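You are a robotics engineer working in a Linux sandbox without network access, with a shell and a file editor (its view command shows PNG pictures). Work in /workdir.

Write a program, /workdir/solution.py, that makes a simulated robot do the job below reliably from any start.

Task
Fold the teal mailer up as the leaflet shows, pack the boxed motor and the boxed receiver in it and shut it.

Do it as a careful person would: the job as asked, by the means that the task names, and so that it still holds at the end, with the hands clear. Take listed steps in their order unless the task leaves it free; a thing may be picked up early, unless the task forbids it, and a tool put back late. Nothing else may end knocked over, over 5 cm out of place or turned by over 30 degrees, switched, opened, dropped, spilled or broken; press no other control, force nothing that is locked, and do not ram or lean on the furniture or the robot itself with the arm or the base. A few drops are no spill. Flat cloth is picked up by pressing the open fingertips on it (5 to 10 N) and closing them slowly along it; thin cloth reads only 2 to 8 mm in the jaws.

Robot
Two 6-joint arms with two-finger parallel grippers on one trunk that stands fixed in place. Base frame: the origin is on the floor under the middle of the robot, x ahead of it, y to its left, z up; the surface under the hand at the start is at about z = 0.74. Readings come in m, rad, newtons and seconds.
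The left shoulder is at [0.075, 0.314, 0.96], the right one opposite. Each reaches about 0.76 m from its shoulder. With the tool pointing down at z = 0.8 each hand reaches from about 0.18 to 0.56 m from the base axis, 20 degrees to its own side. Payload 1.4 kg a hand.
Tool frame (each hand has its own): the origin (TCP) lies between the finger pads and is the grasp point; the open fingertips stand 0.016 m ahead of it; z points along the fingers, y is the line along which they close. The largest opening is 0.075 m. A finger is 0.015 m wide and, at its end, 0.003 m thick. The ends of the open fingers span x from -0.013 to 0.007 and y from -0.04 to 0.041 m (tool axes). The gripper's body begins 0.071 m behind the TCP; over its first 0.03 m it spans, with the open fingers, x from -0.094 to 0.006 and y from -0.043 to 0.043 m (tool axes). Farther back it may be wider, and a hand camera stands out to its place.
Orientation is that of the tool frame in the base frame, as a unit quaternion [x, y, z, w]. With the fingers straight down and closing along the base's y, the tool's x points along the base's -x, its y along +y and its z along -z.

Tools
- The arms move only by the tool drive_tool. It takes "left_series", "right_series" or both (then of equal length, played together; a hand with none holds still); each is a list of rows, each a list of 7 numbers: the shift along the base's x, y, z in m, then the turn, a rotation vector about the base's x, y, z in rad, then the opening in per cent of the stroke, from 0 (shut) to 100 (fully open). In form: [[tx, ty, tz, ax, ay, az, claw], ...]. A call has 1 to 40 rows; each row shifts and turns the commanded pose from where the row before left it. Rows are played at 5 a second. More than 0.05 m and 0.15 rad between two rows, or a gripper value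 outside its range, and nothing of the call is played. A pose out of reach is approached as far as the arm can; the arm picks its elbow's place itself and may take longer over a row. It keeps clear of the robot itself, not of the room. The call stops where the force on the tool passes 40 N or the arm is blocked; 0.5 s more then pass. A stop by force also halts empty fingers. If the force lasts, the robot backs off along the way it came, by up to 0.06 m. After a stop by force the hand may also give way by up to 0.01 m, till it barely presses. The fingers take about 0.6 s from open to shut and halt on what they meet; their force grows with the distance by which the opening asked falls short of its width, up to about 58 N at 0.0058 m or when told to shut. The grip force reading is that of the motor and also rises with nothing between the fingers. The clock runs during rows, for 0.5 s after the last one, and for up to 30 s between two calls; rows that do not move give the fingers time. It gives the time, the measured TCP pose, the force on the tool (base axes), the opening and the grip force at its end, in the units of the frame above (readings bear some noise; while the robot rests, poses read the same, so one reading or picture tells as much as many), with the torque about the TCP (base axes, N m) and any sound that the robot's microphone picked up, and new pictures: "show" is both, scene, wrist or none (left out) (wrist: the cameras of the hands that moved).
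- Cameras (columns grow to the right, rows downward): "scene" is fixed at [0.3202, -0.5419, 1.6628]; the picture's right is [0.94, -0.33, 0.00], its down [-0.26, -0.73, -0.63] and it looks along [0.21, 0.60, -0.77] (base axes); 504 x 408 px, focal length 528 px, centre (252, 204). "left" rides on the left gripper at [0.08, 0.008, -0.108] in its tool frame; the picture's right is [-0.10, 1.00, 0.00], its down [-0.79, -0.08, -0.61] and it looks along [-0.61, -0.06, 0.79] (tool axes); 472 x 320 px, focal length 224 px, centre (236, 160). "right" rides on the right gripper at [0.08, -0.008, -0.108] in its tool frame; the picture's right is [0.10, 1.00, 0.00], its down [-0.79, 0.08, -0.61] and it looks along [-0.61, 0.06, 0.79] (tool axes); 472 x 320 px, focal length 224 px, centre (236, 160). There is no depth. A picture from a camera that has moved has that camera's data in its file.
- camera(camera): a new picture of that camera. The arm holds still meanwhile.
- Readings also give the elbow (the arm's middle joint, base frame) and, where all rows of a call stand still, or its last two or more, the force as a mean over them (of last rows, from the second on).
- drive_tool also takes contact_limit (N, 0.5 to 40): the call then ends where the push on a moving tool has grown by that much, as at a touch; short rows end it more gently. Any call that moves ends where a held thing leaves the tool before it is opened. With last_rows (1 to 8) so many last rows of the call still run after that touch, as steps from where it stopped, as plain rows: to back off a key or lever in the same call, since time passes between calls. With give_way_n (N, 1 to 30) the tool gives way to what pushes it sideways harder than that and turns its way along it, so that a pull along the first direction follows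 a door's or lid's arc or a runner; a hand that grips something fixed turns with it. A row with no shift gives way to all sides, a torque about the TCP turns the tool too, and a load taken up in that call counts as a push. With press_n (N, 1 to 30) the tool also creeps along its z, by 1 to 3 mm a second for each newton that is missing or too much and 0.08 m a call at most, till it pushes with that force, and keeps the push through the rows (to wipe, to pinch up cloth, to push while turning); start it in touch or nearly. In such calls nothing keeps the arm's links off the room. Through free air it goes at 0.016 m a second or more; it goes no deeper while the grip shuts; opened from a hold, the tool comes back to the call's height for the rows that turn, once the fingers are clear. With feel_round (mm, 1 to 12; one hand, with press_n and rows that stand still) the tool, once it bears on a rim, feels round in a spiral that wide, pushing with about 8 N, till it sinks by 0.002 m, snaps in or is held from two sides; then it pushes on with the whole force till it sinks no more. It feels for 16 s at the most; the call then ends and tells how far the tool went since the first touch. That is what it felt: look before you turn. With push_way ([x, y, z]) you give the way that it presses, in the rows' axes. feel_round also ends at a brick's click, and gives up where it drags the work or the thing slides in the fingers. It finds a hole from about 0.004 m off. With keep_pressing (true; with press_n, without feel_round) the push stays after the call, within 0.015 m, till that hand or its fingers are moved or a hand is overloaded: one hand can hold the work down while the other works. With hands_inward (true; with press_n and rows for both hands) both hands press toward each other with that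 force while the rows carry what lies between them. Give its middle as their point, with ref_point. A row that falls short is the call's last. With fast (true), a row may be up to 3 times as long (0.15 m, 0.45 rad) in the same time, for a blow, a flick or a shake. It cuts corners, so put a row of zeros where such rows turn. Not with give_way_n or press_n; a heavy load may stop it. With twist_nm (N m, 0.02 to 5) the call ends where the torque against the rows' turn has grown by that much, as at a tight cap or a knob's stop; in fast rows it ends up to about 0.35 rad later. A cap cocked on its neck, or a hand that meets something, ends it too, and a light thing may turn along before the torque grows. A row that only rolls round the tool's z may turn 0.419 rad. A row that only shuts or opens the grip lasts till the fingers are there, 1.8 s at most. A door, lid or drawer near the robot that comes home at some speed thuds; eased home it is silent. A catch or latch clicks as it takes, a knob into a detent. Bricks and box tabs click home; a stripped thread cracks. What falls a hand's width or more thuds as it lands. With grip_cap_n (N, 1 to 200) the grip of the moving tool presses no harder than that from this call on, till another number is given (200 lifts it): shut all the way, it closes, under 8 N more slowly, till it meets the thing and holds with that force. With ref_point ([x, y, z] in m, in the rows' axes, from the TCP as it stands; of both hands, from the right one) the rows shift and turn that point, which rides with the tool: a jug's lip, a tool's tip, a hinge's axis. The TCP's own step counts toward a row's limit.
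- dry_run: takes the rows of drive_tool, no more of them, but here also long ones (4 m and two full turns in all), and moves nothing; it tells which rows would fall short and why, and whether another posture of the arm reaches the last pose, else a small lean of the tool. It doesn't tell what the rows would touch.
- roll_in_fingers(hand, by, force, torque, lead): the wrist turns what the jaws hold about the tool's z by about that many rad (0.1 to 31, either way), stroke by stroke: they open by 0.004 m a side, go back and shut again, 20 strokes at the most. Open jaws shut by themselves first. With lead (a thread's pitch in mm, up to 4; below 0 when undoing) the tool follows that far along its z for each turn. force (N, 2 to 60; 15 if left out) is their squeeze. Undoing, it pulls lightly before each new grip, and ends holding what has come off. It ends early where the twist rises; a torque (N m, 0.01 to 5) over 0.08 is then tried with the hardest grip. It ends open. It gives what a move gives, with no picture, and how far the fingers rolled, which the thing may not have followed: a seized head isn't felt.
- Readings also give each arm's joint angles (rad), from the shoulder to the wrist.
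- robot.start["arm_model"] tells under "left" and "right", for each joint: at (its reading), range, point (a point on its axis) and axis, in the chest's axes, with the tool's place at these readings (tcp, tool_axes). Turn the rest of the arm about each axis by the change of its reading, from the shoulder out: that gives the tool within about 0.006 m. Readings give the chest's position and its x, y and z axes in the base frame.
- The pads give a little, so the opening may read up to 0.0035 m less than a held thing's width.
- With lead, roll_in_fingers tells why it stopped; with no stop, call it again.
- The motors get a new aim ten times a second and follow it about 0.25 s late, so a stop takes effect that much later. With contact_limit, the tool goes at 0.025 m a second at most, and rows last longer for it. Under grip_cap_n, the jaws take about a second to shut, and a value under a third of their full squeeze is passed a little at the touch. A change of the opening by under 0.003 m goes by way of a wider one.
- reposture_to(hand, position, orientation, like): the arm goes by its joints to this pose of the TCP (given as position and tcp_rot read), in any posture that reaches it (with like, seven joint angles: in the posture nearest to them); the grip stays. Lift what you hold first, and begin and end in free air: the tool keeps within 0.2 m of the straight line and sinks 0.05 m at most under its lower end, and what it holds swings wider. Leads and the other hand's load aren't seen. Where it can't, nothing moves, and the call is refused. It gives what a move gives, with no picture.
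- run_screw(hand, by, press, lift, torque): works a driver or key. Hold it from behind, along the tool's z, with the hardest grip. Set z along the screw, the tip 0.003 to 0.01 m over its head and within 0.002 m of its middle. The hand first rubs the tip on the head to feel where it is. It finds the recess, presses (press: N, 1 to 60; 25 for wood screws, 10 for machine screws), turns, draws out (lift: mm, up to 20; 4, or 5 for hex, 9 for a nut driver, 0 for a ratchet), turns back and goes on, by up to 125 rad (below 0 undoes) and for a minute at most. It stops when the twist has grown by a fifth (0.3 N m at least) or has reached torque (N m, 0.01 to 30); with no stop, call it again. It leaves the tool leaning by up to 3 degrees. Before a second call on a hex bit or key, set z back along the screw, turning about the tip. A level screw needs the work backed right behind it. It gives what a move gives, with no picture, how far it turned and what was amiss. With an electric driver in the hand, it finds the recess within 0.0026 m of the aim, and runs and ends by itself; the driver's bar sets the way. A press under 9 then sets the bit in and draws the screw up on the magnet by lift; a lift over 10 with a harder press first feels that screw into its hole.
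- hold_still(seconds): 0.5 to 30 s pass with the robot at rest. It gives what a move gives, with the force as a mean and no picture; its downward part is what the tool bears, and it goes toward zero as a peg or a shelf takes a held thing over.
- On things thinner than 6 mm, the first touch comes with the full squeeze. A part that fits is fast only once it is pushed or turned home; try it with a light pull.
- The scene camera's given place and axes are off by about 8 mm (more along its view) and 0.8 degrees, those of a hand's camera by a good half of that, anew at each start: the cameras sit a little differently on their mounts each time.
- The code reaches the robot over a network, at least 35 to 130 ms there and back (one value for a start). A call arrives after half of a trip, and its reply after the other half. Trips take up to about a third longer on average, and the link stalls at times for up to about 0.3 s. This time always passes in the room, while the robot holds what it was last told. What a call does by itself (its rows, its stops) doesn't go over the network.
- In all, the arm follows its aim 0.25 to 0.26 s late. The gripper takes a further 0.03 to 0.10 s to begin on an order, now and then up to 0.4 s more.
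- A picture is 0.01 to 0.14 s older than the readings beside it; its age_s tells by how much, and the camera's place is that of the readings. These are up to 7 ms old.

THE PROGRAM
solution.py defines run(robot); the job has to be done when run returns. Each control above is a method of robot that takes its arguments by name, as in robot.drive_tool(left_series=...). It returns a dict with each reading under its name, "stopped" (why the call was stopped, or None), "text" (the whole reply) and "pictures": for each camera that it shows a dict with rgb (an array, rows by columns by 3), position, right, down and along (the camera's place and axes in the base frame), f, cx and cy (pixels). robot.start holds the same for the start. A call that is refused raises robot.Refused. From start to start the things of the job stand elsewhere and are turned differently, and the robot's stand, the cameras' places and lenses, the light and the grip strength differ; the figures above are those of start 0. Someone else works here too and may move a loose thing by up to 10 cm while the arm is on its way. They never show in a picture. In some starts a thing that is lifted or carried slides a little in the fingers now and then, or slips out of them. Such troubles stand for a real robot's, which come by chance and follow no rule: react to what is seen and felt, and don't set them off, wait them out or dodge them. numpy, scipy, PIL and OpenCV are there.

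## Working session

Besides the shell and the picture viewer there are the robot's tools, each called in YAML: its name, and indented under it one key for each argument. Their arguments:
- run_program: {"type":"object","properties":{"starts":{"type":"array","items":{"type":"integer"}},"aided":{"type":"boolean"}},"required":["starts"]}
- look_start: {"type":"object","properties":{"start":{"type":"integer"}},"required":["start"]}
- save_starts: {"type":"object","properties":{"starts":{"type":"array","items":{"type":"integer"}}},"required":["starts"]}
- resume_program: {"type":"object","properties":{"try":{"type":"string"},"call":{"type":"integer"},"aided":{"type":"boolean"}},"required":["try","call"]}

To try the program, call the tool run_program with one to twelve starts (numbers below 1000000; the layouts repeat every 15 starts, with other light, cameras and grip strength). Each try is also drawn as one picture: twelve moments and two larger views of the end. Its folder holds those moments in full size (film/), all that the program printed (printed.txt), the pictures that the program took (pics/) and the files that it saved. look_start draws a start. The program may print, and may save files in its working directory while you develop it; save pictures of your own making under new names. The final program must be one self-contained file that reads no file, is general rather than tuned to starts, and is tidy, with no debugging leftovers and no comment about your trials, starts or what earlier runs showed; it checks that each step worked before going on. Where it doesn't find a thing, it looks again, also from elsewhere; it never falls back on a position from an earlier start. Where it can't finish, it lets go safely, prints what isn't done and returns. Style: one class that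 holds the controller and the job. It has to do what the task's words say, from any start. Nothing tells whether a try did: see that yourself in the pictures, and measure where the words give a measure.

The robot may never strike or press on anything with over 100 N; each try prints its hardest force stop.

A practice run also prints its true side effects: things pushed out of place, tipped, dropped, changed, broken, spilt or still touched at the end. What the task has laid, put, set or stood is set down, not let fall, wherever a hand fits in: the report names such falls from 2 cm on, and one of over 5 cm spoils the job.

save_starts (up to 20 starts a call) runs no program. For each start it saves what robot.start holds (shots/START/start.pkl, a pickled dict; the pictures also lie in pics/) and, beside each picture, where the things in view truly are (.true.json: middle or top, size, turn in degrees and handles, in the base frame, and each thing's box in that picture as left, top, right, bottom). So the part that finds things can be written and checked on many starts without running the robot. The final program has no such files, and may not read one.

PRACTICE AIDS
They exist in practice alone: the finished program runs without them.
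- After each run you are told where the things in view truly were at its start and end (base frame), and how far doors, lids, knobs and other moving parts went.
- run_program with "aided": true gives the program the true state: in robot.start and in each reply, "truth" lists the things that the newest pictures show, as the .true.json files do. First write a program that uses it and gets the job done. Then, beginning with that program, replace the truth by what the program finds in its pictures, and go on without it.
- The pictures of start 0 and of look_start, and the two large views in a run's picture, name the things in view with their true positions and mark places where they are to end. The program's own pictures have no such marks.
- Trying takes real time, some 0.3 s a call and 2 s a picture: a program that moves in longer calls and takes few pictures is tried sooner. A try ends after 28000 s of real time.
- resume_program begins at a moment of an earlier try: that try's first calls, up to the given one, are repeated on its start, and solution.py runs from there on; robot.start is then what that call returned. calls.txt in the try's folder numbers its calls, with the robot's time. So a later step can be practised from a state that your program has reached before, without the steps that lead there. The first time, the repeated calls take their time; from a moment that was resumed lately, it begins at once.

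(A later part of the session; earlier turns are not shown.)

```bash
cd /workdir/src; cat 5_tools.py 7_sides.py 8_run.py
```

```text
    # ---- Handling card ----

    def lie(self, side, name, degrees=None):
        """Where a panel's flat coordinates lie for the right hand, at its own or another angle."""
        panel = name if name in BLANK else (name, side)
        state = self.state.copy()
        if degrees is not None:
            state[2 + PANELS.index(panel)] = np.radians(degrees)
        mirror = np.diag([side, 1., 1, 1])
        return mirror @ np.linalg.inv(self.mailer()) @ self.panel_frames(state)[0][PANELS.index(panel)] @ mirror

    @staticmethod
    def ahead(axes, way, finger=None):
        """How far the end of the shut fingers, or of one finger, reaches along `way` from its middle."""
        return np.abs(way @ axes) @ (6, 2.5 if finger is None else 1.25, 0)

    def against(self, side, name, point, axes, push=(0, 0, 0), gap=0):
        """A waypoint with the shut fingertips behind a point of a panel and the fingers just touching
        its outer face or its edge; `push` is in the panel's axes."""
        panel = self.lie(side, name)
        local = FINGER_EDGES @ (panel[:3, :3].T @ axes).T + (*point, 0)
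        behind = self.panel_at(local[:, :2]) == 1 + PANELS.index(name if name in BLANK else (name, RIGHT))
        return self.at(side, carry(panel, (*point, -gap - local[behind, 2].max())), axes, push=panel[:3, :3] @ push)

    def hold(self, side, place, axes, force=15):
        """Pin the card to the table with shut fingers."""
        x, y, z = place
        z += self.ahead(axes, Z)
        self.move({side: [self.at(side, (x, y, z) - axes[:, 2] * 45, axes), self.at(side, (x, y, z + 6), axes)]})
        self.move({side: [self.at(side, (x, y, z), axes), self.at(side, (x, y, z), axes, push=-force * Z)]}, 4)

    def let_go(self, side, back=15):
        self.move({side: [self.here(side), self.here(side, 6 * Z),
                          self.here(side, -back * self.arms[side].goal[:3, 2])]}, 12)

    def pry(self, side, name, edge, outward, axes, degrees, force, opening=60):
        """Lift a flat panel by the friction of one fingertip on its edge."""
        lower = axes[:, 1] * -np.sign(axes[2, 1]) * (opening / 2 + 1.25)
        offset = outward * self.ahead(axes, outward, 1) + Z * self.ahead(axes, Z, 1) - lower

        def go(pace, *steps):
            path = []
            for angle, gap, rise, inward, up in steps:
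                panel = self.lie(side, name, angle)
                path.append(self.at(side, carry(panel, edge) + offset + gap * outward + rise * Z, axes, opening,
                                    panel[:3, :3] @ (up * Z - inward * outward)))
            self.move({side: path}, pace)

        go(35, (0, 12, 35, 0, 0), (0, 7, 6, 0, 0))
        self.look(side)
        go(4, (0, 7, 0, 0, 0), (0, 7, 0, 0, -4))
        go(3, (0, 0, 0, 2.5, -4), (0, 0, 0, force + 2.5, -3.5))
        go(3, (0, 0, 0, force, -1), (0, 0, 0, force, 0),
           *[(angle, 0, 0, force, force * .4) for angle in np.linspace(0, degrees, 5)[1:]])
        self.log(self.peek(side))  #D
        go(6, (degrees * .6, 0, 0, force / 2, 0), (degrees / 2, 0, 0, 0, 0), (degrees / 2, 20, 0, 0, 0))

    def note(self, side, name, degrees, doubt=8):
        self.expect(name if name in BLANK else (name, side), degrees, doubt)

    def pinch(self, side, name, degrees, point, axes, opening=0, back=0, **options):
        """A waypoint with the fingers about a panel that stands at this angle; `axes` are given for the flat panel."""
        panel = self.lie(side, name, degrees)
        return self.at(side, carry(panel, (*point, CARD / 2) - back * axes[:, 2]), panel[:3, :3] @ axes, opening, **options)

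    def shifted(self, side, point, shift):
        """A waypoint shifted along the mailer's axes, without its push."""
        shift = self.mailer()[:3, :3] @ (np.array(shift) * (side, 1, 1))
        return SimpleNamespace(pose=frame(place=shift) @ point.pose, opening=point.opening, push=np.zeros(3))
    # ---- Side walls ----

    def strip(self, side):
        return [self.angle((name, side)) for name in ('outer', 'top', 'inner')]

    def note_strip(self, side, *degrees):
        for name, value in zip(('outer', 'top', 'inner'), degrees):
            self.note(side, name, value, 8 if name == 'outer' else 4)

    def lift_strip(self, side):
        """Get the fingertips under a side strip while the mailer is tipped, and crease its outer wall."""
        def poker(degrees, force=0, gap=0):
            self.note_strip(side, degrees, force * 3, force * 2)
            return self.against(side, 'inner', (185, -8), attitude(50, 90, 0, -20), force * Z, gap)

        self.slide_mailer(self.target)
        under = self.at(side, (187, -10, 9), attitude(50, 90, 0, -20))
        self.move({side: [self.shifted(side, under, (70, 0, 90)), self.shifted(side, under, (60, 0, 30))]})
        self.move({-side: [self.at(-side, (40, 50, 140), attitude(14, 45, 70))]})
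        release = self.tip_up(-side, 28, self.angle('back') - 5)
        self.move({side: [self.shifted(side, under, (30, 0, 3)), under]}, 12)
        self.move({-side: release + [self.at(-side, (35, 65, 125), attitude(14, 60, 50))]}, 15)
        self.pin(-side, self.angle('back'))
        self.move({side: [poker(degrees, 1.4) for degrees in range(20, 91, 10)]}, 8)
        self.log('raised', self.peek(-side))  #D
        self.move({side: [poker(70, .7), poker(48), poker(40, gap=10)]}, 14)
        self.move({side: [self.shifted(side, poker(40, gap=10), (45, 0, 15))]})
        self.note_strip(side, 41, 1, 1)
        self.look(side, -side, shift=8)
        self.let_go(-side, 110)
        self.inspect()

    def wrap_strip(self, side):
        """Lead the strip over the ears and down into the mailer with one finger."""
        def finger(angles, normal=0, push=(0, 0, 0), gap=0, opening=58):
            self.note_strip(side, *angles)
            opening = min(opening, .7 * sum(angles))
            panel = self.lie(side, 'inner')
            tilt = np.interp(sum(angles), (90, 135, 160, 195, 220, 240), (48, 50, 40, 31, 18, 4))
            axes = attitude(tilt, 90, 0, np.interp(sum(angles), (100, 200), (-20, -32)))
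            place = carry(panel, (188, -8, -gap - self.ahead(axes, panel[:3, 2], 1)))
            return self.at(side, place + turn(Y, tilt) @ X * opening / 2, axes, opening, panel[:3, 2] * normal + push)

        rest = np.minimum(self.strip(side), (89, 75, 35))
        start = finger(rest, gap=5)
        self.move({side: [self.shifted(side, start, (35, 0, np.interp(sum(rest), (50, 170), (-5, 55))))]})
        self.move({side: [start]}, 10)
        for group in [[((60, 3, 2), 1), ((75, 4, 3), 1.3), ((89, 6, 5), 1.6), ((90, 16, 12), 2.6),
                       ((90, 35, 11), 2.2), ((90, 55, 9), 1.8, -.5 * X), ((90, 75, 10), 1.5, -X)],
                      [((89, 92, 18), 1.8, -X), ((88, 92, 40), 2), ((88, 90, 60), 2)]]:
            self.move({side: [finger(np.maximum(angles, rest), *step) for angles, *step in group]}, 5)
            self.log(group[-1][0], self.peek(-side))  #D
        self.move({side: [finger((88, 90, 60), 2, opening=opening) for opening in (50, 42, 36)]}, 5)

    def seat_tab(self, side):
        """Squeeze the folded wall lightly and stroke down it, until its tab clicks into the slot."""
        def jaws(opening, height=24, down=0, outside=87.4):
            return self.at(side, (outside - max(opening, 12.5) / 2, 2, height), attitude(-4, 90, 0, -32), opening, -down * Z)

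        self.move({side: [jaws(opening) for opening in (28, 28, 22, 22, 18, 18)]}, 5)
        for opening, squeeze, down in TAB_STROKES:
            self.move({side: [jaws(18, 29)] * 2 + [jaws(opening, 29)] * 3}, 4, grip_cap_n=squeeze)
            self.move({side: [jaws(opening, 21, .6 * down), jaws(opening, 13, down)]}, 2)
            self.log('stroked', opening, squeeze, down, self.tip(side), self.arms[side].width, self.clicked, self.peek(-side))  #D
            height = max(self.tip(side)[2], 13)
            self.move({side: [jaws(opening, height, 2)] + [jaws(18, height, 2)] * 3}, 4)
            if self.clicked:
                break
        self.move({side: [jaws(30, outside=97)] * 3}, 5, grip_cap_n=200)
        self.log('open', self.peek(-side))  #D
        self.move({side: [jaws(30, 90, outside=97)]}, 12)
        self.note_strip(side, 89, 82, 97)

    def press_wall(self, side):
        """Press a side wall's top level, so that its tab goes home and its creases take a set."""
        def presser(height, force=0):
            return self.at(side, (77, 0, height + 3), attitude(0, 90, 0, -32), push=-force * Z)

        self.move({side: [presser(85), presser(85), presser(68)]}, 15)
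        self.move({side: [presser(61), presser(61, 12)]}, 3)
        self.log('pressed', self.peek(-side))  #D
        self.wait(8)
        self.move({side: [presser(61), presser(90)]}, 8)
        self.note_strip(side, 89, 87, 92)

    def lean_lid(self, side):
        """Bend the lid back, out of the hands' way."""
        def finger(degrees, force=0, gap=0):
            self.expect('lid', degrees, 6)
            panel = self.lie(side, 'tuck')
            return self.at(side, carry(panel, (42, 213, CARD + 3 + gap)), attitude(48, 45, 40), push=-force * panel[:3, 2])

        rest = self.angle('lid')
        self.move({side: [finger(rest, gap=45), finger(rest, gap=8)]})
        self.move({side: [finger(degrees, 1.3) for degrees in np.linspace(rest - 8, -42, 5)]}, 10)
        self.wait(6)
        self.move({side: [finger(-25, .5), finger(-10), finger(-10, gap=45)]}, 15)
        self.expect('lid', -20, 8)

    def hold_back_wall(self, side):
        """Take the back wall by an ear, stand it upright and press the ear, and the floor's far side, down."""
        def grip(degrees, opening=0, back=0, down=0):
            self.expect('back', degrees, 3)
            return self.pinch(side, 'back ear', 83, (105, 74), axes, opening, back, push=-down * Z)

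        rest = self.angle('back')
        self.expect('back', 90, 3)
        axes = self.lie(side, 'back ear', 90)[:3, :3].T @ attitude(-1.5, 90, 0, -50)
        self.move({side: [grip(rest, 30, 90), grip(rest, 30, 45)]})
        self.move({side: [grip(rest, 30), grip(rest, 12), grip(rest, 0), grip(rest, 0)]}, 10)
        self.move({side: [grip(degrees, down=5) for degrees in np.linspace(rest, 91, 5)] + [grip(91, down=16)]}, 6)
        self.note(side, 'back ear', 85, 4)

    def clamp(self, side):
        """Hold the mailer by the top of a finished side wall."""
        def jaws(height, opening, down=0):
            return self.at(side, (79.7, -6 - (height - 46) * .25, height), attitude(1.5, 90, 0, -52), opening, -down * Z)

        self.move({side: [jaws(100, 34), jaws(70, 34), jaws(46, 34)]}, 20)
        self.move({side: [jaws(46, 16), jaws(46, 4), jaws(46, 4), jaws(46, 4, 8)]})

    def release(self, side, crease=0, degrees=0):
        """Let go of a wall, after easing it back about its crease so that it does not snap."""
        arm, origin = self.arms[side], self.mailer()
        pose = origin @ hinge(X, Y * crease, np.radians(degrees)) @ np.linalg.inv(origin) @ self.true_pose(arm, arm.joints)
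        self.move({side: [SimpleNamespace(pose=pose, opening=arm.opening, push=-down * Z) for down in (3, 1)]}, 3)
        self.move({side: [self.here(side, opening=opening) for opening in (8, 8, 12, 12, 18, 18)]})
        self.move({side: [self.here(side, 40 * Z - 35 * pose[:3, 2])]}, 15)

    def carry_mailer(self, side, target):
        """Slide the held mailer until it lies square at the target."""
        arm, start, end = self.arms[side], self.mailer(), self.square_frame(target)
        held = np.linalg.inv(start) @ self.true_pose(arm, arm.joints)
        self.move({side: [SimpleNamespace(pose=origin @ held, opening=arm.opening, push=-Z) for origin in (start, end)]}, 6)
        self.state[:3] = *target, -np.pi / 2


    def slide_mailer(self, target):
        """Take the mailer by its front wall and slide it to a place, unless it lies about there."""
        swing = wrap(self.state[2] + np.pi / 2, 2 * np.pi)
        if np.linalg.norm(np.r_[self.state[:2] - target, 150 * swing]) > 26 and self.closing() < 15:
            side = LEFT if 250 * swing + self.state[1] + target[1] > 0 else RIGHT
            self.log('slide mailer', side, target)  #D
            self.stand_by(-side)
            self.hold_front_wall(side, self.angle('front'))
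            self.carry_mailer(side, target)
            self.release(side)
            self.inspect()

    # ---- The job ----

    @staticmethod
    def require(condition, trouble):
        if not condition:
            raise Failed(trouble)

    def inspect(self, shift=8):
        """Look at the mailer with both hands, from other places if that does not show it."""
        for number, (place, angles) in enumerate(LID_INSPECTIONS if self.angle('tuck') > 20 else INSPECTIONS):
            self.travel({side: [self.at(side, place, attitude(*angles), origin=self.square_frame(self.state))] for side in HANDS})
            with suppress(Failed):
                if self.look(RIGHT, LEFT, *[0][:number], shift=shift * (1 + number)):
                    return
            self.loosen()
        raise Failed('the mailer is not as it should be')

    def loosen(self):
        """Allow for creases that do not stand where they were left."""
        for panel in PANELS[1:]:
            self.expect(panel, self.angle(panel), 8 if abs(self.angle(panel)) > 5 else 2)

    def retreat(self):
        """Let go gently with both hands and draw them back."""
        for side, arm in self.arms.items():
            opening = min(STROKE, arm.width + 14) if arm.opening < arm.width - 1.2 else arm.opening
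            for shift in (0 * Z, 0 * Z, 20 * Z - 35 * arm.goal[:3, 2], max(0, TABLE + 80 - arm.goal[2, 3]) * Z):
                with suppress(Failed):
                    self.move({side: [self.here(side, shift, opening)] * 2}, 12, grip_cap_n=200)
        for side in HANDS:
            self.resume_aim(side)

    def recover(self):
        """After a mishap: get clear, see how the mailer is, and right it if it has tipped onto its back."""
        self.retreat()
        if max(map(self.angle, ('front', 'back'))) < 5:
            with suppress(Failed):
                self.find_blank()
        loose = self.angle('back') > 30 and not self.locked
        if loose:
            self.expect('back', 44, 8)
        self.loosen()
        try:
            self.inspect()
        except Failed:
            if not loose:
                raise
            self.pin(LEFT, self.angle('back'))
            self.let_go(LEFT, 110)
            self.inspect()

    def achieve(self, aim, step, margin, slack=0, tries=4):
        """Repeat a step until its margin is above 0; at the last try, above minus `slack`."""
        for self.tries in range(tries):
            if margin() > 0:
                break
            try:
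                step()
            except Failed as trouble:
                print(f'{aim}: {trouble}')
                self.log('TROUBLE', aim, trouble, getattr(MailerJob, 'unreach', '') if 'reach' in str(trouble) else '')  #D
                self.recover()
            self.log('TRY', aim, self.tries, 'margin %.1f' % margin())  #D
        self.require(margin() > -slack, aim)

    def beyond(self, degrees, *panels):
        """The margin by which some creases all stand beyond an angle."""
        return lambda: min(map(self.angle, panels)) - degrees

    def lay_out(self):
        self.find_blank()
        self.calibrate(FIRST_VIEWS)
        views = self.survey(1)
        self.find_blank(views)
        self.map_mat(views + self.survey(2))
        for name in BOXES:
            self.find_box(name, views)
        self.clear_mat()
        self.mark('cleared')  #D
        self.find_blank()
        self.achieve('lay the blank square', self.slide_blank, self.squareness, 10, 12)
        self.calibrate(CLOSE_VIEWS)

    def begin_back_wall(self):
        if self.squareness() < -15:
            self.slide_blank()
        elif self.angle(('back ear', RIGHT)) < 8:
            self.lift_back_ear()
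        else:
            self.start_back_wall()

    def raise_walls(self):
        self.achieve('lift the back wall', self.begin_back_wall, self.beyond(9, 'back'), tries=10)
        self.achieve('raise the back wall', self.raise_back_wall, self.beyond(44, 'back'), 5)
        self.mark('back')  #D
        self.achieve('raise the front wall', self.raise_front_wall, self.beyond(35, 'front'))
        self.achieve('stand the front wall upright', self.crease_front_wall, self.beyond(81, 'front'), 6, 3)

    def fold_all_ears(self):
        for side, name in HANDS.items():
            self.achieve(f'fold the {name} ears in', partial(self.fold_ears, side),
                         self.beyond(75, ('front ear', side), ('back ear', side)), 15, 3)

    def lift_strips(self):
        for side, name in HANDS.items():
            self.achieve(f'raise the {name} wall', partial(self.lift_strip, side), self.beyond(25, ('outer', side)))

    def close_wall(self, side):
        """Fold a side strip over the ears and into its slot, while the other hand holds the mailer."""
        self.slide_mailer(self.target)
        self.stand_by(side)
        if side == RIGHT:
            self.hold_back_wall(LEFT)
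            if self.angle('lid') > -10:
                self.look(side, shift=6)
                self.lean_lid(side)
        else:
            self.clamp(RIGHT)
        self.clicked &= sum(self.strip(side)) > 235
        for _ in range(4):
            if self.clicked:
                break
            self.stand_by(side)
            self.look(side, shift=6)
            self.wrap_strip(side)
            self.seat_tab(side)
        self.look(side)
        self.press_wall(side)
        if self.clicked:
            self.locked.add(side)
        self.stand_by(side)
        if side == RIGHT:
            self.release(LEFT, 44.5, -10)
            self.expect('back', 79, 5)
        else:
            self.carry_mailer(RIGHT, self.target)
            self.release(RIGHT)
        self.inspect()

    def close_walls(self):
        self.target = PACKING_PLACE
        for side, name in HANDS.items():
            self.clicked = False
            self.achieve(f'lock the {name} wall', partial(self.close_wall, side),
                         lambda: sum(self.strip(side)) - 240 - 100 * (side not in self.locked), tries=3)
            self.mark(name)  #D

    def pack(self):
        for name in BOXES:
            self.achieve(f'put the {name} in the mailer', partial(self.pack_box, name), partial(self.depth_in_mailer, name), tries=9)

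    def crease_wing(self, side):
        self.slide_mailer(self.target)
        self.hold_front_wall(-side, self.angle('front'))
        self.look(side)
        self.fold_wing(side)
        self.stand_by(side)
        self.release(-side)
        self.inspect()

    def crease_tuck(self):
        self.slide_mailer(self.target)
        if self.angle('tuck') < 20:
            self.hold_front_wall(RIGHT, self.angle('front'))
            self.look(LEFT)
        self.fold_tuck(LEFT)
        self.inspect()

    def fold_flaps(self):
        for side, name in HANDS.items():
            self.achieve(f'fold the {name} wing in', partial(self.crease_wing, side), self.beyond(86, ('wing', side)), 6, 3)
        self.mark('wings')  #D
        self.achieve('fold the tuck flap', self.crease_tuck, self.beyond(50, 'tuck'), 15, 3)

    def tuck_in(self):
        if self.angle('tuck') < 35:
            self.crease_tuck()
        self.slide_mailer(self.target)
        self.close_lid(RIGHT)

    def shut(self):
        self.achieve('shut the lid', self.tuck_in, lambda: self.closing() - 76, tries=3)

    def finish(self):
        self.expect('back', min(self.angle('back'), 80), 3)
        self.achieve('square the walls', self.square_up, self.beyond(85, 'front', 'back'), 10, 3)

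    def run(self, first=0):
        steps = [self.lay_out, self.raise_walls, self.fold_all_ears, self.lift_strips, self.close_walls,
                 self.pack, self.fold_flaps, self.shut, self.finish]
        for number, step in list(enumerate(steps))[first:]:
            try:
                step()
            except Failed as reason:
                print('Not done:', reason)
                self.log('FAILED', step.__name__, reason, getattr(MailerJob, 'unreach', '') if 'reach' in str(reason) else '')  #D
                self.retreat()
                break
            self.mark(f's{number + 1}')  #D
        self.log('END', self.peek(RIGHT, LEFT, 0))  #D
```

```bash
cd /workdir/src; cat 6_walls.py 8_lid.py; cat ../dev/L
```

```text
    # ---- Front and back walls, and their ears ----

    def tipped(self, y, degrees):
        """The mailer's frame when it is tipped about a line on the table; above 0 its lid rises."""
        return self.mailer() @ hinge(X, Y * y, np.radians(degrees))

    def tip_up(self, side, x, degrees):
        """Tip the mailer's front up by pressing the leaning back wall down. Gives the way back."""
        def presser(share, gap=0):
            place = carry(self.lie(side, 'back', self.angle('back') - share * degrees), (x, 90, CARD + 3 + gap))
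            return self.at(side, place, attitude(14, 45, 85))

        self.move({side: [presser(0, 40), presser(0, 8)]})
        self.move({side: [presser(share) for share in np.linspace(0, 1, 6)]}, 6)
        return [presser(.5), presser(0, 5), presser(0, 40)]

    def lift_back_ear(self):
        """Pry up the right ear of the back wall."""
        self.hold(LEFT, (10, 20, CARD), attitude(35, 70, 10), 16)
        self.pry(RIGHT, 'back ear', (119, 68, 0), X, attitude(8, 90, 0, -18), 48, 5 + (0, -1, 1)[self.tries % 3])
        self.note(RIGHT, 'back ear', 11)
        self.move({RIGHT: [self.at(RIGHT, (160, 72, 45), attitude(48, 90, 0, 5), 24)]})
        self.look(RIGHT)
        self.let_go(LEFT, 30)

    def start_back_wall(self):
        """Take the raised ear between the fingers, and lift the back wall by it."""
        axes = attitude(48, 90, 0, 5)
        above = axes[:, 1] * np.sign(axes[2, 1]) * 13

        def scoop(x, z, push=0):
            return self.at(RIGHT, (x, 72, z) + above, axes, 24, -push * X)

        def grip(degrees, opening, back=0):
            self.expect('back', degrees, 5)
            place = carry(self.lie(RIGHT, 'back ear', 42), (97, 72, CARD / 2))
            tool = turn(X, degrees) @ axes
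            return self.at(RIGHT, place - back * tool[:, 2], tool, opening)

        self.move({RIGHT: [self.at(RIGHT, (160, 72, 45), axes, 24)]})
        self.hold(LEFT, (-30, 15, CARD), attitude(48, 0, 90), 18)
        self.move({RIGHT: [scoop(140, 22), scoop(126, 4)]})
        self.move({RIGHT: [scoop(102, 3, 1.5)]}, 4)
        self.move({RIGHT: [grip(0, 10), grip(0, 0)]}, 3)
        self.move({RIGHT: [grip(degrees, 0) for degrees in (10, 20, 30, 40)]}, 5)
        self.move({RIGHT: [grip(20, 0), grip(20, 20), grip(20, 20, 45)]}, 6)
        self.note(RIGHT, 'back ear', 21)
        self.expect('back', 15, 6)
        self.look(RIGHT)
        self.let_go(LEFT, 30)

    def raise_back_wall(self):
        def poker(degrees, force, gap=0):
            angles = [np.interp(degrees, (15, 60, 90, 120), column)
                      for column in zip((55, 70, 0), (55, 85, 0), (52, 95, 0), (50, 100, 15))]
            self.expect('back', degrees, 8)
            self.expect('lid', force * 7, 4)
            return self.against(RIGHT, 'tuck', (np.interp(degrees, (50, 100), (54, 40)), 198), attitude(*angles),
                                force * np.array([0, -.3, 1]), gap)

        start = self.angle('back')
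        under = poker(start, 0, 5)
        self.hold(LEFT, (-30, 15, CARD), attitude(48, 0, 90), 18)
        self.move({RIGHT: [self.shifted(RIGHT, under, (80, -40, 60)), self.shifted(RIGHT, under, (30, -3, 12))]})
        self.move({RIGHT: [under]}, 6)
        self.move({RIGHT: [poker(degrees, 1.5) for degrees in np.linspace(start + 5, 112, 10)]}, 10)
        self.wait(.5 + 4 * self.tries)
        self.log('poked', self.peek(RIGHT))  #D
        self.move({RIGHT: [poker(*step) for step in [(100, 1.2), (85, .8), (70, .4), (60, 0)]]}, 15)
        self.move({RIGHT: [self.shifted(RIGHT, poker(60, 0), (45, 0, 35)),
                           self.at(RIGHT, (150, 50, 200), attitude(40, 80, 10)),
                           self.at(RIGHT, (190, -20, 130), attitude(35, 70, 20))]})
        self.expect('back', 50, 10)
        self.expect('lid', 8, 5)
        self.let_go(LEFT, 40)
        self.move({LEFT: [self.at(LEFT, (60, 10, 110), attitude(25, 55, 60))]})
        self.look(RIGHT, LEFT)

    def raise_front_wall(self, most=112):
        rest, axes = self.angle('back'), attitude(90, 0, 90, -15)

        def grip(tip, slope, opening=0, back=0, down=0):
            return self.pinch(RIGHT, 'front', slope - tip, (35, -80), axes, opening, back,
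                              origin=self.tipped(44.5, -tip), push=turn(X, tip) @ Z * -down)

        tip = rest - 3
        release = self.tip_up(LEFT, 50, tip)
        self.move({RIGHT: [grip(tip, tip, 50, 70)]})
        self.log('tipped', self.peek(RIGHT, 0))  #D
        self.move({RIGHT: [grip(tip, tip, 50), grip(tip, tip, 25), grip(tip, tip)]}, 8)
        self.require(self.arms[RIGHT].width > 1.2, 'the fingers missed the front wall')
        self.move({LEFT: release + [self.at(LEFT, (140, 40, 130), attitude(25, 70, 45))]}, 20)
        self.log('pinched', self.arms[RIGHT].width, self.peek(LEFT))  #D
        self.move({RIGHT: [grip(tip * (1 - share), tip + (62 - tip) * min(1, 2 * share), down=3) for share in (.25, .5, .75, 1)]}, 8)
        self.log('down', self.peek(LEFT))  #D
        self.move({RIGHT: [grip(0, slope, down=6) for slope in np.linspace(70, most, 5)]}, 8)
        self.log('most', self.peek(LEFT))  #D
        self.move({RIGHT: [grip(0, 90, down=3), grip(0, 70, down=1), grip(0, 58), grip(0, 58, 30), grip(0, 58, 30, 60)]}, 12)
        self.expect('front', most / 2, 8)
        self.look(RIGHT, LEFT, shift=8)

    def crease_front_wall(self):
        """Fold the front wall as far as it goes and hold it there, so that it springs back to near upright."""
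        def poker(degrees, force=0, gap=0):
            self.expect('front', degrees, 8)
            return self.against(RIGHT, 'front', (48, -88), attitude(32, 25, 75, -12), force * Z, gap)

        behind = poker(self.angle('front'), gap=6)
        self.move({LEFT: [self.at(LEFT, (75, 15, 100), attitude(35, 75, 45))]})
        self.hold(LEFT, (30, 25, CARD), attitude(35, 75, 45), 18)
        self.move({RIGHT: [self.shifted(RIGHT, behind, (15, -20, 40)), behind]}, 15)
        self.move({RIGHT: [poker(degrees, 3) for degrees in range(75, 126, 12)] + [poker(132, 4), poker(141, 6 + 1.5 * self.tries)]}, 6)
        self.log('creased', self.peek(LEFT))  #D
        self.wait(12)
        self.move({RIGHT: [poker(degrees, (degrees - 80) / 25) for degrees in range(125, 79, -15)]
                   + [poker(76, gap=6), self.shifted(RIGHT, poker(76, gap=6), (15, -15, 50))]}, 10)
        self.expect('front', 83, 8)
        self.let_go(LEFT, 80)
        self.look(RIGHT, LEFT, shift=8)

    def fold_ear(self, side, wall):
        """Fold an ear nearly flat and hold it there, so that it springs back to square."""
        name, rest = wall + ' ear', self.angle(wall)
        point, first, last = {'front': ((108, -66), (40, 92, -25, -8), (40, 92, -25, -8)),
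                              'back': ((109, 72), (55, 102, -5, -21), (55, 90, -15, -25))}[wall]
        start = self.angle((name, side))

        def poker(degrees, force=0, gap=0):
            self.note(side, name, degrees)
            self.expect(wall, rest + (wall == 'back') * force * 6 * np.cos(np.radians(degrees)), 3)
            axes = attitude(*np.add(first, np.clip(degrees / 45, 0, 1) * np.subtract(last, first)))
            return self.against(side, name, point, axes, force * Z, gap)

        behind = poker(start, gap=5)
        self.move({side: [self.shifted(side, behind, (60, -10, 50)), self.shifted(side, behind, (32, 0, 6))]})
        self.move({side: [behind]}, 6)
        self.move({side: [poker(degrees, 1.8) for degrees in np.linspace(start + 8, 152, 12)]}, 6)
        self.wait(10)
        self.move({side: [poker(130, 1.1), poker(108, .5), poker(90), poker(82, gap=6)]}, 10)
        self.move({side: [self.shifted(side, poker(82, gap=6), (45, -5, 30))]})
        self.note(side, name, 88)
        self.look(side)

    def pin(self, side, tipped=0):
        """Hold the mailer's floor down for the other hand, after bringing it back from being tipped."""
        def finger(degrees, height, shift=(0, 0, 0), lean=.33, force=0):
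            place = carry(np.linalg.inv(self.mailer()) @ self.tipped(44.5, -degrees), (20, 2, height))
            return self.at(side, place + shift, turn(X, -lean * degrees) @ attitude(14, 60, 0), push=-force * Z)

        self.move({side: [finger(tipped, 9, (12, .6 * tipped - 8, 75), 0), finger(tipped, 17)]})
        self.move({side: [finger(degrees, 8) for degrees in np.linspace(tipped, 0, 4)[:4 if tipped else 1]]
                   + [finger(0, 4.5), finger(0, 4.5, force=16)]}, 6)

    def stand_by(self, side):
        self.move({side: [self.at(side, (190, -20, 130), attitude(30, 70, 20), origin=self.square_frame(self.state))]})

    def fold_ears(self, side):
        self.slide_mailer(self.target)
        rest = self.angle('front')
        self.stand_by(side)
        self.hold_front_wall(-side)
        for wall in ('front', 'back'):
            if self.angle((wall + ' ear', side)) < 75:
                self.fold_ear(side, wall)
        self.release(-side, -44.5, 89 - rest)
        self.expect('front', rest, 5)
        self.inspect()

    def hold_front_wall(self, side, degrees=89):
        """Take the front wall between the fingers, stand it upright and press it down on the table."""
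        def grip(degrees, opening=0, back=0, down=0):
            self.expect('front', degrees, 3)
            return self.pinch(side, 'front', degrees, (38, -80), attitude(90, 0, 90, -40), opening, back, push=-down * Z)

        rest = self.angle('front')
        self.move({side: [grip(rest, 30, 80), grip(rest, 30, 40)]})
        self.move({side: [grip(rest, 30), grip(rest, 12), grip(rest, 0), grip(rest, 0)]}, 10)
        self.move({side: [grip(degrees, down=3), grip(degrees, down=12)]}, 5)


    # ---- Lid ----

    def fold_wing(self, side):
        """Fold a wing nearly flat and hold it there, until it springs back no farther than square."""
        def poker(degrees, force=0, gap=0):
            self.note(side, 'wing', degrees)
            self.expect('lid', lid + force * 3 * np.cos(np.radians(degrees)), 3)
            return self.against(side, 'wing', (109, 153), attitude(55, 85, 0, -20), force * Z, gap)

        for deeper in (3, 1.5, 5, 9):
            start, lid = self.angle(('wing', side)), self.angle('lid')
            behind = poker(start, gap=6)
            self.move({side: [self.shifted(side, behind, (50, -10, 35)), self.shifted(side, behind, (30, 0, 6))]})
            self.move({side: [behind]}, 6)
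            self.move({side: [poker(degrees, 1.6, -deeper * degrees / 158) for degrees in np.linspace(start + 8, 158, 12)]}, 6)
            self.log('wing', deeper, self.peek(side, -side))  #D
            self.wait(10)
            self.move({side: [poker(135, 1), poker(112, .5), poker(92), poker(80, gap=8)]}, 10)
            self.move({side: [self.shifted(side, poker(80, gap=8), (45, -5, 30))]})
            self.note(side, 'wing', 88)
            self.look(side)
            if self.angle(('wing', side)) > 87:
                return

    def closing(self):
        """How many degrees forward of upright the lid stands."""
        return self.angle('lid') + self.angle('back') - 90

    def set_lid(self, closing, tuck):
        """Expect the lid this many degrees forward of upright, and the tuck flap at its angle."""
        self.expect('lid', closing + 90 - self.angle('back'), 6)
        self.expect('tuck', tuck, 8)

    def fold_tuck(self, side):
        """Crease the tuck flap by a twist of the hand that pinches it, then bring the lid forward by it."""
        def about(opening, x=48, y=214):
            return self.at(side, carry(self.lie(side, 'tuck'), (x, y, CARD / 2)), attitude(slope, 0, 90, -34), opening)

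        def grip(closing, tuck, opening=0, back=0, down=7):
            self.set_lid(closing, tuck)
            return self.pinch(side, 'tuck', tuck, (48, 214), attitude(-90, 0, 90, -34), opening, back, push=-down * Z)

        slope, deeper = np.clip(self.closing() + self.angle('tuck'), 4, 64), 5 * self.tries
        self.move({side: [about(50, 150, 220), about(50, 95, 225)]})
        self.move({side: [about(opening) for opening in (50, 25, 25, 14, 14, 0, 0, 0)]}, 8)
        self.log('tuck pinched', self.arms[side].width, self.peek(-side))  #D
        self.require(self.arms[side].width > 1.2, 'the fingers missed the tuck flap')
        if self.arms[-side].force.any():
            self.move({side: [grip(-20, degrees, down=3) for degrees in (27, 40, 52, 65)]}, 6)
            self.release(-side)
            self.stand_by(-side)
        self.move({side: [grip(-20, 65, down=5), grip(-22, 86, down=6), grip(-28 - deeper, 96 + deeper)]}, 6)
        self.log('tuck most', self.peek(-side))  #D
        self.wait(9)
        self.move({side: [grip(-15, 78), grip(3, 62), grip(20, 48, down=5)]}, 6)
        self.wait(8)
        self.move({side: [grip(10, 53, down=2)] + [grip(3, 56, opening, down=0) for opening in (0, 12, 30)]}, 6)
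        self.move({side: [grip(3, 56, 30, 50, 0)]}, 15)

    def close_lid(self, side):
        """Take the lid and its tuck flap between two fingertips, lead the flap into the box and press the lid
        down. The other hand stands behind the back wall, so that the mailer cannot slide away."""
        def backstop(gap, force=0):
            return self.against(-side, 'back', (0, 86), attitude(54, 90, 0), force * Z, gap)

        def corner(closing, tuck, tilt, gap, force, forward=0, lift=0):
            self.set_lid(closing, tuck)
            axes, flap, lid = attitude(tilt, 0, 90, -33), self.lie(side, 'tuck'), self.lie(side, 'lid')
            across, normal = turn(X, tilt) @ Y, lid[:3, 2]
            front = carry(flap, (0, 222 - closing / 25, -self.ahead(axes, flap[:3, 2], 1)))
            span = ((lid[:3, 3] - front) @ normal - self.ahead(axes, normal, 1) - gap) / (across @ normal)
            return self.at(side, front + across * span / 2 + lift * Z, axes, span - 2.5, forward * normal - force * lid[:3, 1])

        def on_lid(closing, tilt, opening, down):
            self.set_lid(closing, 80)
            axes, lid = attitude(tilt, 0, 90, -33), self.lie(side, 'lid')
            behind = carry(lid, (0, 154, -self.ahead(axes, lid[:3, 2], 1)))
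            return self.at(side, behind - turn(X, tilt) @ Y * (opening / 2 + 1.25), axes, opening, -down * Z)

        way_in = [self.shifted(-side, backstop(0), shift) for shift in ((130, 10, 70), (70, 35, 45), (0, 22, 0))]
        self.move({-side: way_in})
        self.move({-side: [backstop(2)]}, 4)
        self.look(side, shift=3)
        start, tuck = self.closing(), self.angle('tuck')
        early = np.clip(start + 15, 12, 48)
        tilt = np.interp(early, (15, 34, 48), (-4, 8, 18))
        above = corner(start, tuck, tilt, 20, 0, lift=12)
        self.move({side: [self.shifted(side, above, (40, 0, 30)), above]}, 25)
        self.move({side: [corner(start, tuck, tilt, 20, .3)]}, 5)
        self.steer({side: [corner(early - 3, 78, tilt, 15, 1.3, .4), corner(early, 97, tilt, 8, 2.4, .5),
                           corner(early + 3, 97, tilt, 0, 2.7, .8), corner(max(early + 3, 36), 97, max(tilt, 10), 0, 2.7, .8)]}, 5, 14, 10)
        self.steer({side: [corner(closing, 97, tilt, 0, 2.7, .6) for closing, tilt in ((max(early + 3, 46), 17), (56, 21), (64, 24))]
                    + [corner(72, 93, 24, 0, 2.7, 1)], -side: [backstop(0, 1.3)] * 4}, 5, 14, 10)
        self.steer({side: [on_lid(75, 17, 58, 5), on_lid(78, 9, 66, 8)] + [on_lid(closing, 3, 68, 9) for closing in (83, 88, 92)]}, 4, 20, (5, 5, 0))
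        self.wait(10)
        self.move({side: [self.here(side), self.here(side, 25 * Z)], -side: way_in[-1:]}, 6)
        self.log('let go', self.peek(side))  #D
        self.move({side: [self.here(side, 90 * Z)]})
        self.move({-side: way_in[1::-1]})
        self.inspect()

    def square_up(self):
        """Squeeze the front and back walls upright; their ears stick in the side walls and keep them so."""
        def pads(front, back, force=0, gap=0):
            self.expect('front', front, 3)
            self.expect('back', back, 3)
            return {RIGHT: self.against(RIGHT, 'front', (-20, -90), attitude(50, 25, 75, -12), force * Z, gap),
                    LEFT: self.against(LEFT, 'back', (17, 94), attitude(50, 90, 0, 5), force * Z, gap)}

        def go(pace, *steps):
            self.move({side: [step[side] for step in steps] for side in HANDS}, pace)

        front, back = (min(self.angle(name), 80) for name in ('front', 'back'))
        near = pads(front, back, gap=12)
        above = {RIGHT: self.shifted(RIGHT, near[RIGHT], (30, 5, 60)), LEFT: self.shifted(LEFT, near[LEFT], (60, 5, 70))}
        go(35, above, near)
        go(3, pads(front, back, gap=4), pads(front, back, .5), pads(92, 92, 6.5))
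        self.log('squeezed', self.peek(RIGHT, LEFT))  #D
        self.wait(15)
        go(3, pads(90, 90, 3), pads(90, 90), pads(90, 88, gap=18))
        go(35, above)
        self.set_lid(90, 85)
        self.inspect()
#!/bin/bash
# L RUN START from to [width]
sed 's/  */ /g; s/\[ /[/g; s/ \]/]/g; s/; the commanded.*one//; s/ [RL][fb]e=[89][^ ]*//g; s/ [RL][ti]=[0-4]\(\.[0-9]\|~[0-9]\)\?\(([0-9])\)\?\b//g' /workdir/runs/$1_start$2/log.txt | awk -v a=$3 -v b=$4 '$1>=a && $1<=b' | cut -c1-${5:-170}
```

```bash
cd /workdir; for s in 45 48 51 52 53 54 56 57 58; do echo "== $s"; grep -h "stroked\|TROUBLE\|MARK right\|MARK left" runs/108_start$s/log.txt | sed 's/  */ /g; s/\[ /[/g; s/ \]/]/g' | cut -c1-200; done
```

```text
== 45
258 stroked 4 4 10 [80.6 -3.7 7.] 10.20 True [0.416, 0.004, 0.741] -89.0 front=82.2 Rfe=90.0 Rbe=89.9 Ro=90.4 Rt=84.2 Ri=96.2 Lfe=94.5 Lbe=85.4 Lo=40.3 Lt=1.2 Li=1.3
275 MARK right t=605
291 stroked 4 4 10 [82.6 -5.1 5.8] 10.20 False [0.416, -0.001, 0.741] -89.0 front=82.3 back=81.9 Rfe=89.2 Rbe=89.2 Ro=89.4 Rt=90.9 Ri=89.6 Lfe=89.9 Lbe=89.9 Lo=90.4 Lt=75.0 Li=105.3
295 stroked 4 6 14 [82.4 -3.7 4.7] 10.20 True [0.416, -0.001, 0.741] -89.0 front=82.2 back=81.9 Rfe=89.3 Rbe=89.3 Ro=89.4 Rt=90.8 Ri=89.6 Lfe=90.1 Lbe=90.1 Lo=90.4 Lt=84.9 Li=95.5
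313 MARK left t=683
== 48
292 stroked 4 4 10 [82.8 -1.5 19.5] 9.20 False [0.419, 0.007, 0.741] -92.0 front=79.0 Rfe=90.0 Rbe=89.9 Ro=90.4 Rt=67.3 Ri=112.7 Lfe=91.0 Lbe=84.8 Lo=31.3 Lt=1.2 Li=1.3
296 stroked 4 6 14 [84.2 -7. 3.4] 10.10 False [0.419, 0.007, 0.741] -92.0 front=79.0 Rfe=90.0 Rbe=90.0 Ro=90.4 Rt=66.0 Ri=113.9 Lfe=91.0 Lbe=84.8 Lo=31.3 Lt=1.2 Li=1.3
300 stroked 13 200 5 [83.9 -7. 5.5] 13.10 False [0.42, 0.007, 0.741] -91.0 front=78.9 Rfe=89.6 Rbe=89.6 Ro=90.2 Rt=65.6 Ri=114.1 Lfe=90.7 Lbe=84.6 Lo=31.3 Lt=1.2 Li=1.3
304 stroked 12 200 5 [84.5 -7.6 5.8] 12.10 False [0.42, 0.007, 0.741] -91.0 front=78.9 Rfe=89.8 Rbe=89.7 Ro=90.3 Rt=63.3 Ri=116.3 Lfe=90.6 Lbe=84.5 Lo=31.3 Lt=1.2 Li=1.3
308 stroked 11 200 5 [83.8 -5.8 6.8] 10.90 False [0.42, 0.007, 0.741] -91.0 front=78.9 Rfe=89.8 Rbe=89.8 Ro=90.4 Rt=66.1 Ri=113.8 Lfe=90.5 Lbe=84.5 Lo=31.3 Lt=1.2 Li=1.2
312 stroked 10 200 5 [83.2 -6.6 6.3] 9.30 False [0.42, 0.007, 0.741] -91.0 front=78.9 Rfe=90.0 Rbe=89.9 Ro=90.4 Rt=65.2 Ri=114.6 Lfe=90.3 Lbe=84.4 Lo=31.0 Lt=1.2 Li=1.2
316 stroked 4 9 19 [83.8 -7.7 2.2] 9.50 False [0.42, 0.007, 0.741] -91.0 front=78.9 Rfe=89.9 Rbe=89.8 Ro=90.4 Rt=70.3 Ri=109.8 Lfe=90.2 Lbe=84.3 Lo=30.8 Lt=1.2 Li=1.2
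333 stroked 4 4 10 [72.3 31.4 52.7] 3.70 False [0.421, 0.007, 0.741] -90.0 lid=-21.7 Rfe=132.9 Rbe=90.0 Ro=66.4 Rt=40.8 Ri=78.6 Lfe=89.7 Lbe=84.0 Lo=29.5 Lt=1.2 Li=1.2
337 stroked 4 6 14 [72.9 16.2 48.2] 4.50 False [0.421, 0.007, 0.741] -91.0 lid=-21.7 Rfe=132.0 Rbe=91.6 Ro=66.2 Rt=35.1 Ri=84.6 Lfe=89.7 Lbe=84.0 Lo=29.7 Lt=1.2 Li=1.2
341 stroked 13 200 5 [68.3 18.9 55.5] 13.00 False [0.421, 0.007, 0.741] -91.0 lid=-21.7 Rfe=130.8 Rbe=90.3 Ro=65.0 Rt=37.7 Ri=82.0 Lfe=89.6 Lbe=83.9 Lo=29.7 Lt=1.1 Li=1.2
345 stroked 12 200 5 [70.2 15.8 54.1] 12.30 False [0.421, 0.007, 0.741] -90.0 lid=-21.6 Rfe=129.3 Rbe=92.0 Ro=64.5 Rt=35.2 Ri=84.5 Lfe=89.4 Lbe=83.9 Lo=29.4 Lt=1.1 Li=1.2
349 stroked 11 200 5 [69.9 14.2 54.3] 11.20 False [0.421, 0.007, 0.741] -90.0 back=91.1 Rfe=128.6 Rbe=93.5 Ro=64.2 Rt=33.1 Ri=86.6 Lfe=89.3 Lbe=83.8 Lo=29.1 Lt=1.1 Li=1.1
353 stroked 10 200 5 [68.8 13.3 53.2] 10.20 False [0.421, 0.007, 0.741] -90.0 back=91.1 Rfe=128.1 Rbe=93.9 Ro=63.9 Rt=31.3 Ri=88.5 Lfe=89.1 Lbe=83.7 Lo=28.7 Lt=1.1 Li=1.1
356 TROUBLE lock the right wall an arm was stopped on its way 
386 stroked 4 4 10 [66.9 32.4 53.6] 13.90 False [0.419, 0.014, 0.741] -89.0 lid=-20.4 Rfe=120.2 Rbe=90.0 Ro=60.3 Rt=39.2 Ri=80.8 Lfe=87.6 Lbe=83.0 Lo=30.6 Lt=1.1 Li=1.1
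390 stroked 4 6 14 [69. 14.5 48.] 3.90 False [0.419, 0.014, 0.741] -89.0 back=89.7 Rfe=124.1 Rbe=101.2 Ro=62.6 Rt=27.8 Ri=92.1 Lfe=87.5 Lbe=83.0 Lo=30.6 Lt=1.0 Li=1.1
394 stroked 13 200 5 [65.8 18. 55.9] 13.50 False [0.42, 0.014, 0.741] -89.0 back=89.7 Rfe=118.8 Rbe=93.5 Ro=59.2 Rt=34.5 Ri=85.7 Lfe=87.4 Lbe=83.0 Lo=30.7 Lt=1.0 Li=1.1
398 stroked 12 200 5 [70.7 12.8 54.4] 13.10 False [0.42, 0.013, 0.741] -89.0 back=89.7 Rfe=111.6 Rbe=93.5 Ro=54.6 Rt=35.8 Ri=85.0 Lfe=87.3 Lbe=83.0 Lo=30.7 Lt=1.0 Li=1.0
402 stroked 11 200 5 [71. 12.1 53.] 11.60 False [0.42, 0.013, 0.741] -89.0 back=89.7 Rfe=111.1 Rbe=95.8 Ro=54.2 Rt=35.1 Ri=85.8 Lfe=87.1 Lbe=83.0 Lo=30.7 Lt=1.0 Li=1.0
406 stroked 10 200 5 [69.5 12.7 54.7] 9.80 False [0.42, 0.013, 0.741] -89.0 back=89.7 Rfe=111.6 Rbe=97.5 Ro=54.6 Rt=33.0 Ri=87.9 Lfe=86.9 Lbe=82.9 Lo=30.7 Lt=1.0 Li=1.0
409 TROUBLE lock the right wall an arm was stopped on its way 
427 TROUBLE lock the right wall the left hand cannot reach its place ('UNREACH', 'left', array([-90., 99., 117.]), array([0.32, 1.24, 0.51, 1.7 , 1.37, 0.2]), 82)
== 51
265 stroked 4 4 10 [81.4 -2.6 7.1] 17.60 False [0.4, -0.008, 0.741] -92.0 front=82.0 Rfe=90.2 Rbe=89.9 Ro=90.4 Rt=70.8 Ri=101.6 Lfe=94.3 Lbe=84.3 Lo=34.2 Lt=1.2 Li=1.2
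269 stroked 4 6 14 [84.8 -3. 19.] 10.20 True [0.4, -0.008, 0.741] -92.0 front=81.8 Rfe=90.0 Rbe=89.9 Ro=90.4 Rt=80.6 Ri=99.8 Lfe=94.4 Lbe=84.7 Lo=34.2 Lt=1.2 Li=1.2
286 MARK right t=619
303 stroked 4 4 10 [81. -3.5 18.5] 9.10 False [0.4, -0.008, 0.741] -92.0 front=81.8 back=81.3 Rfe=89.2 Rbe=89.2 Ro=89.4 Rt=88.5 Ri=92.0 Lfe=90.0 Lbe=90.0 Lo=90.4 Lt=74.4 Li=105.9
307 stroked 4 6 14 [81.8 -3.6 4.5] 9.90 True [0.4, -0.008, 0.741] -91.0 front=81.8 back=81.2 Rfe=89.2 Rbe=89.2 Ro=89.4 Rt=88.7 Ri=91.7 Lfe=90.0 Lbe=90.0 Lo=90.4 Lt=82.6 Li=97.9
325 MARK left t=698
== 52
252 stroked 4 4 10 [82.7 -1.3 8.1] 10.40 True [0.395, 0.009, 0.741] -92.0 front=80.8 Rfe=90.0 Rbe=90.0 Ro=90.4 Rt=82.1 Ri=98.3 Lfe=93.9 Lbe=85.7 Lo=39.9 Lt=1.3 Li=1.3
269 MARK right t=568
286 stroked 4 4 10 [81.9 -0.8 22.6] 9.30 False [0.397, 0.005, 0.741] -93.0 front=80.8 back=80.6 Rfe=89.2 Rbe=89.2 Ro=89.4 Rt=87.5 Ri=93.0 Lfe=90.0 Lbe=90.0 Lo=90.4 Lt=70.3 Li=109.7
290 stroked 4 6 14 [82.3 2.2 10.5] 10.00 True [0.397, 0.005, 0.741] -93.0 front=80.8 back=80.5 Rfe=89.2 Rbe=89.2 Ro=89.4 Rt=87.5 Ri=92.9 Lfe=90.0 Lbe=90.0 Lo=90.4 Lt=83.2 Li=97.2
308 MARK left t=647
== 53
226 TROUBLE fold the left ears in an arm was stopped on its way 
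326 stroked 4 4 10 [82.8 -2.2 24.1] 9.30 False [0.414, -0.004, 0.741] -91.0 front=82.5 Rfe=90.0 Rbe=89.9 Ro=90.4 Rt=71.5 Ri=108.6 Lfe=93.4 Lbe=84.3 Lo=39.4 Lt=1.2 Li=1.3
330 stroked 4 6 14 [83.5 -3.3 5.4] 10.20 True [0.414, -0.004, 0.741] -92.0 front=82.5 Rfe=90.0 Rbe=90.0 Ro=90.4 Rt=84.3 Ri=96.1 Lfe=93.6 Lbe=84.5 Lo=39.4 Lt=1.2 Li=1.3
347 MARK right t=700
363 stroked 4 4 10 [81.5 -8. 3.7] 10.10 True [0.416, -0.006, 0.741] -92.0 front=82.4 Rfe=89.3 Rbe=89.3 Ro=89.5 Rt=90.8 Ri=89.7 Lfe=90.0 Lbe=90.0 Lo=90.4 Lt=81.7 Li=98.7
381 MARK left t=770
541 TROUBLE shut the lid a hand is held up 
593 TROUBLE shut the lid the left hand cannot reach its place ('UNREACH', 'left', array([-149., -36., 117.]), array([0.63, -0.11, 3.13, -1.03, 1.63, -1.16]), 0)
== 54
290 stroked 4 4 10 [82.9 -4.3 6.2] 10.30 True [0.408, 0.001, 0.741] -90.0 front=81.0 Rfe=90.0 Rbe=90.0 Ro=90.4 Rt=82.0 Ri=98.4 Lfe=93.4 Lbe=83.5 Lo=40.0 Lt=1.2 Li=1.3
307 MARK right t=662
323 stroked 4 4 10 [79.7 -1.1 23.2] 9.50 False [0.409, -0.001, 0.741] -90.0 front=81.0 back=80.6 Rfe=89.2 Rbe=89.2 Ro=89.4 Rt=88.2 Ri=92.3 Lfe=90.0 Lbe=90.1 Lo=90.4 Lt=76.1 Li=104.2
341 MARK left t=736
== 56
266 stroked 4 4 10 [82.5 -4.6 21.6] 9.20 False [0.41, -0.01, 0.741] -91.0 front=81.7 Rfe=90.0 Rbe=89.9 Ro=90.4 Rt=71.3 Ri=108.8 Lfe=94.5 Lbe=85.3 Lo=39.8 Lt=1.3 Li=1.3
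270 stroked 4 6 14 [82.6 -2.2 5.6] 9.80 True [0.41, -0.01, 0.741] -91.0 front=81.8 Rfe=90.0 Rbe=90.0 Ro=90.4 Rt=83.2 Ri=97.2 Lfe=94.6 Lbe=85.3 Lo=39.8 Lt=1.2 Li=1.3
287 MARK right t=649
303 stroked 4 4 10 [79.9 -10.5 4.6] 9.20 True [0.412, -0.009, 0.741] -92.0 front=81.8 Rfe=89.2 Rbe=89.2 Ro=89.4 Rt=88.9 Ri=91.6 Lfe=90.0 Lbe=90.0 Lo=90.4 Lt=80.6 Li=99.9
321 MARK left t=740
== 57
316 stroked 4 4 10 [83.1 -5. 5.4] 10.50 True [0.412, 0.004, 0.741] -85.0 front=83.5 Rfe=90.0 Rbe=90.0 Ro=90.4 Rt=82.2 Ri=98.2 Lfe=92.1 Lbe=84.9 Lo=39.2 Lt=1.3 Li=1.3
333 MARK right t=663
350 stroked 4 4 10 [80.6 -3.6 20.] 9.30 False [0.412, 0.004, 0.741] -86.0 front=83.4 Rfe=89.3 Rbe=89.3 Ro=89.4 Rt=91.6 Ri=88.9 Lfe=90.0 Lbe=90.0 Lo=90.4 Lt=76.0 Li=104.3
354 stroked 4 6 14 [80.8 -2.6 3.3] 10.20 True [0.412, 0.004, 0.741] -86.0 front=83.4 Rfe=89.3 Rbe=89.3 Ro=89.5 Rt=91.8 Ri=88.6 Lfe=90.0 Lbe=90.0 Lo=90.4 Lt=85.3 Li=95.1
372 MARK left t=739
== 58
298 TROUBLE fold the left ears in an arm was stopped on its way 
397 stroked 4 4 10 [83.6 -2.3 9.3] 10.10 False [0.411, 0.011, 0.741] -91.0 front=82.1 Rfe=90.0 Rbe=90.0 Ro=90.4 Rt=60.6 Ri=119.0 Lfe=93.3 Lbe=85.9 Lo=31.2 Lt=1.3 Li=1.3
401 stroked 4 6 14 [84.1 -7.4 4.7] 9.70 False [0.412, 0.011, 0.741] -91.0 front=82.1 Rfe=89.9 Rbe=89.9 Ro=90.5 Rt=59.6 Ri=119.9 Lfe=93.3 Lbe=85.9 Lo=31.2 Lt=1.3 Li=1.3
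405 stroked 13 200 5 [83.6 -3.1 8.5] 13.10 False [0.412, 0.011, 0.741] -91.0 front=82.1 Rfe=89.9 Rbe=90.1 Ro=90.4 Rt=56.6 Ri=120.8 Lfe=93.3 Lbe=86.0 Lo=31.2 Lt=1.2 Li=1.3
409 stroked 12 200 5 [83. -2. 10.1] 12.00 False [0.412, 0.011, 0.741] -90.0 front=82.1 Rfe=89.9 Rbe=90.0 Ro=90.4 Rt=57.4 Ri=120.5 Lfe=93.3 Lbe=85.7 Lo=31.2 Lt=1.2 Li=1.3
414 TROUBLE lock the right wall an arm was stopped on its way 
```

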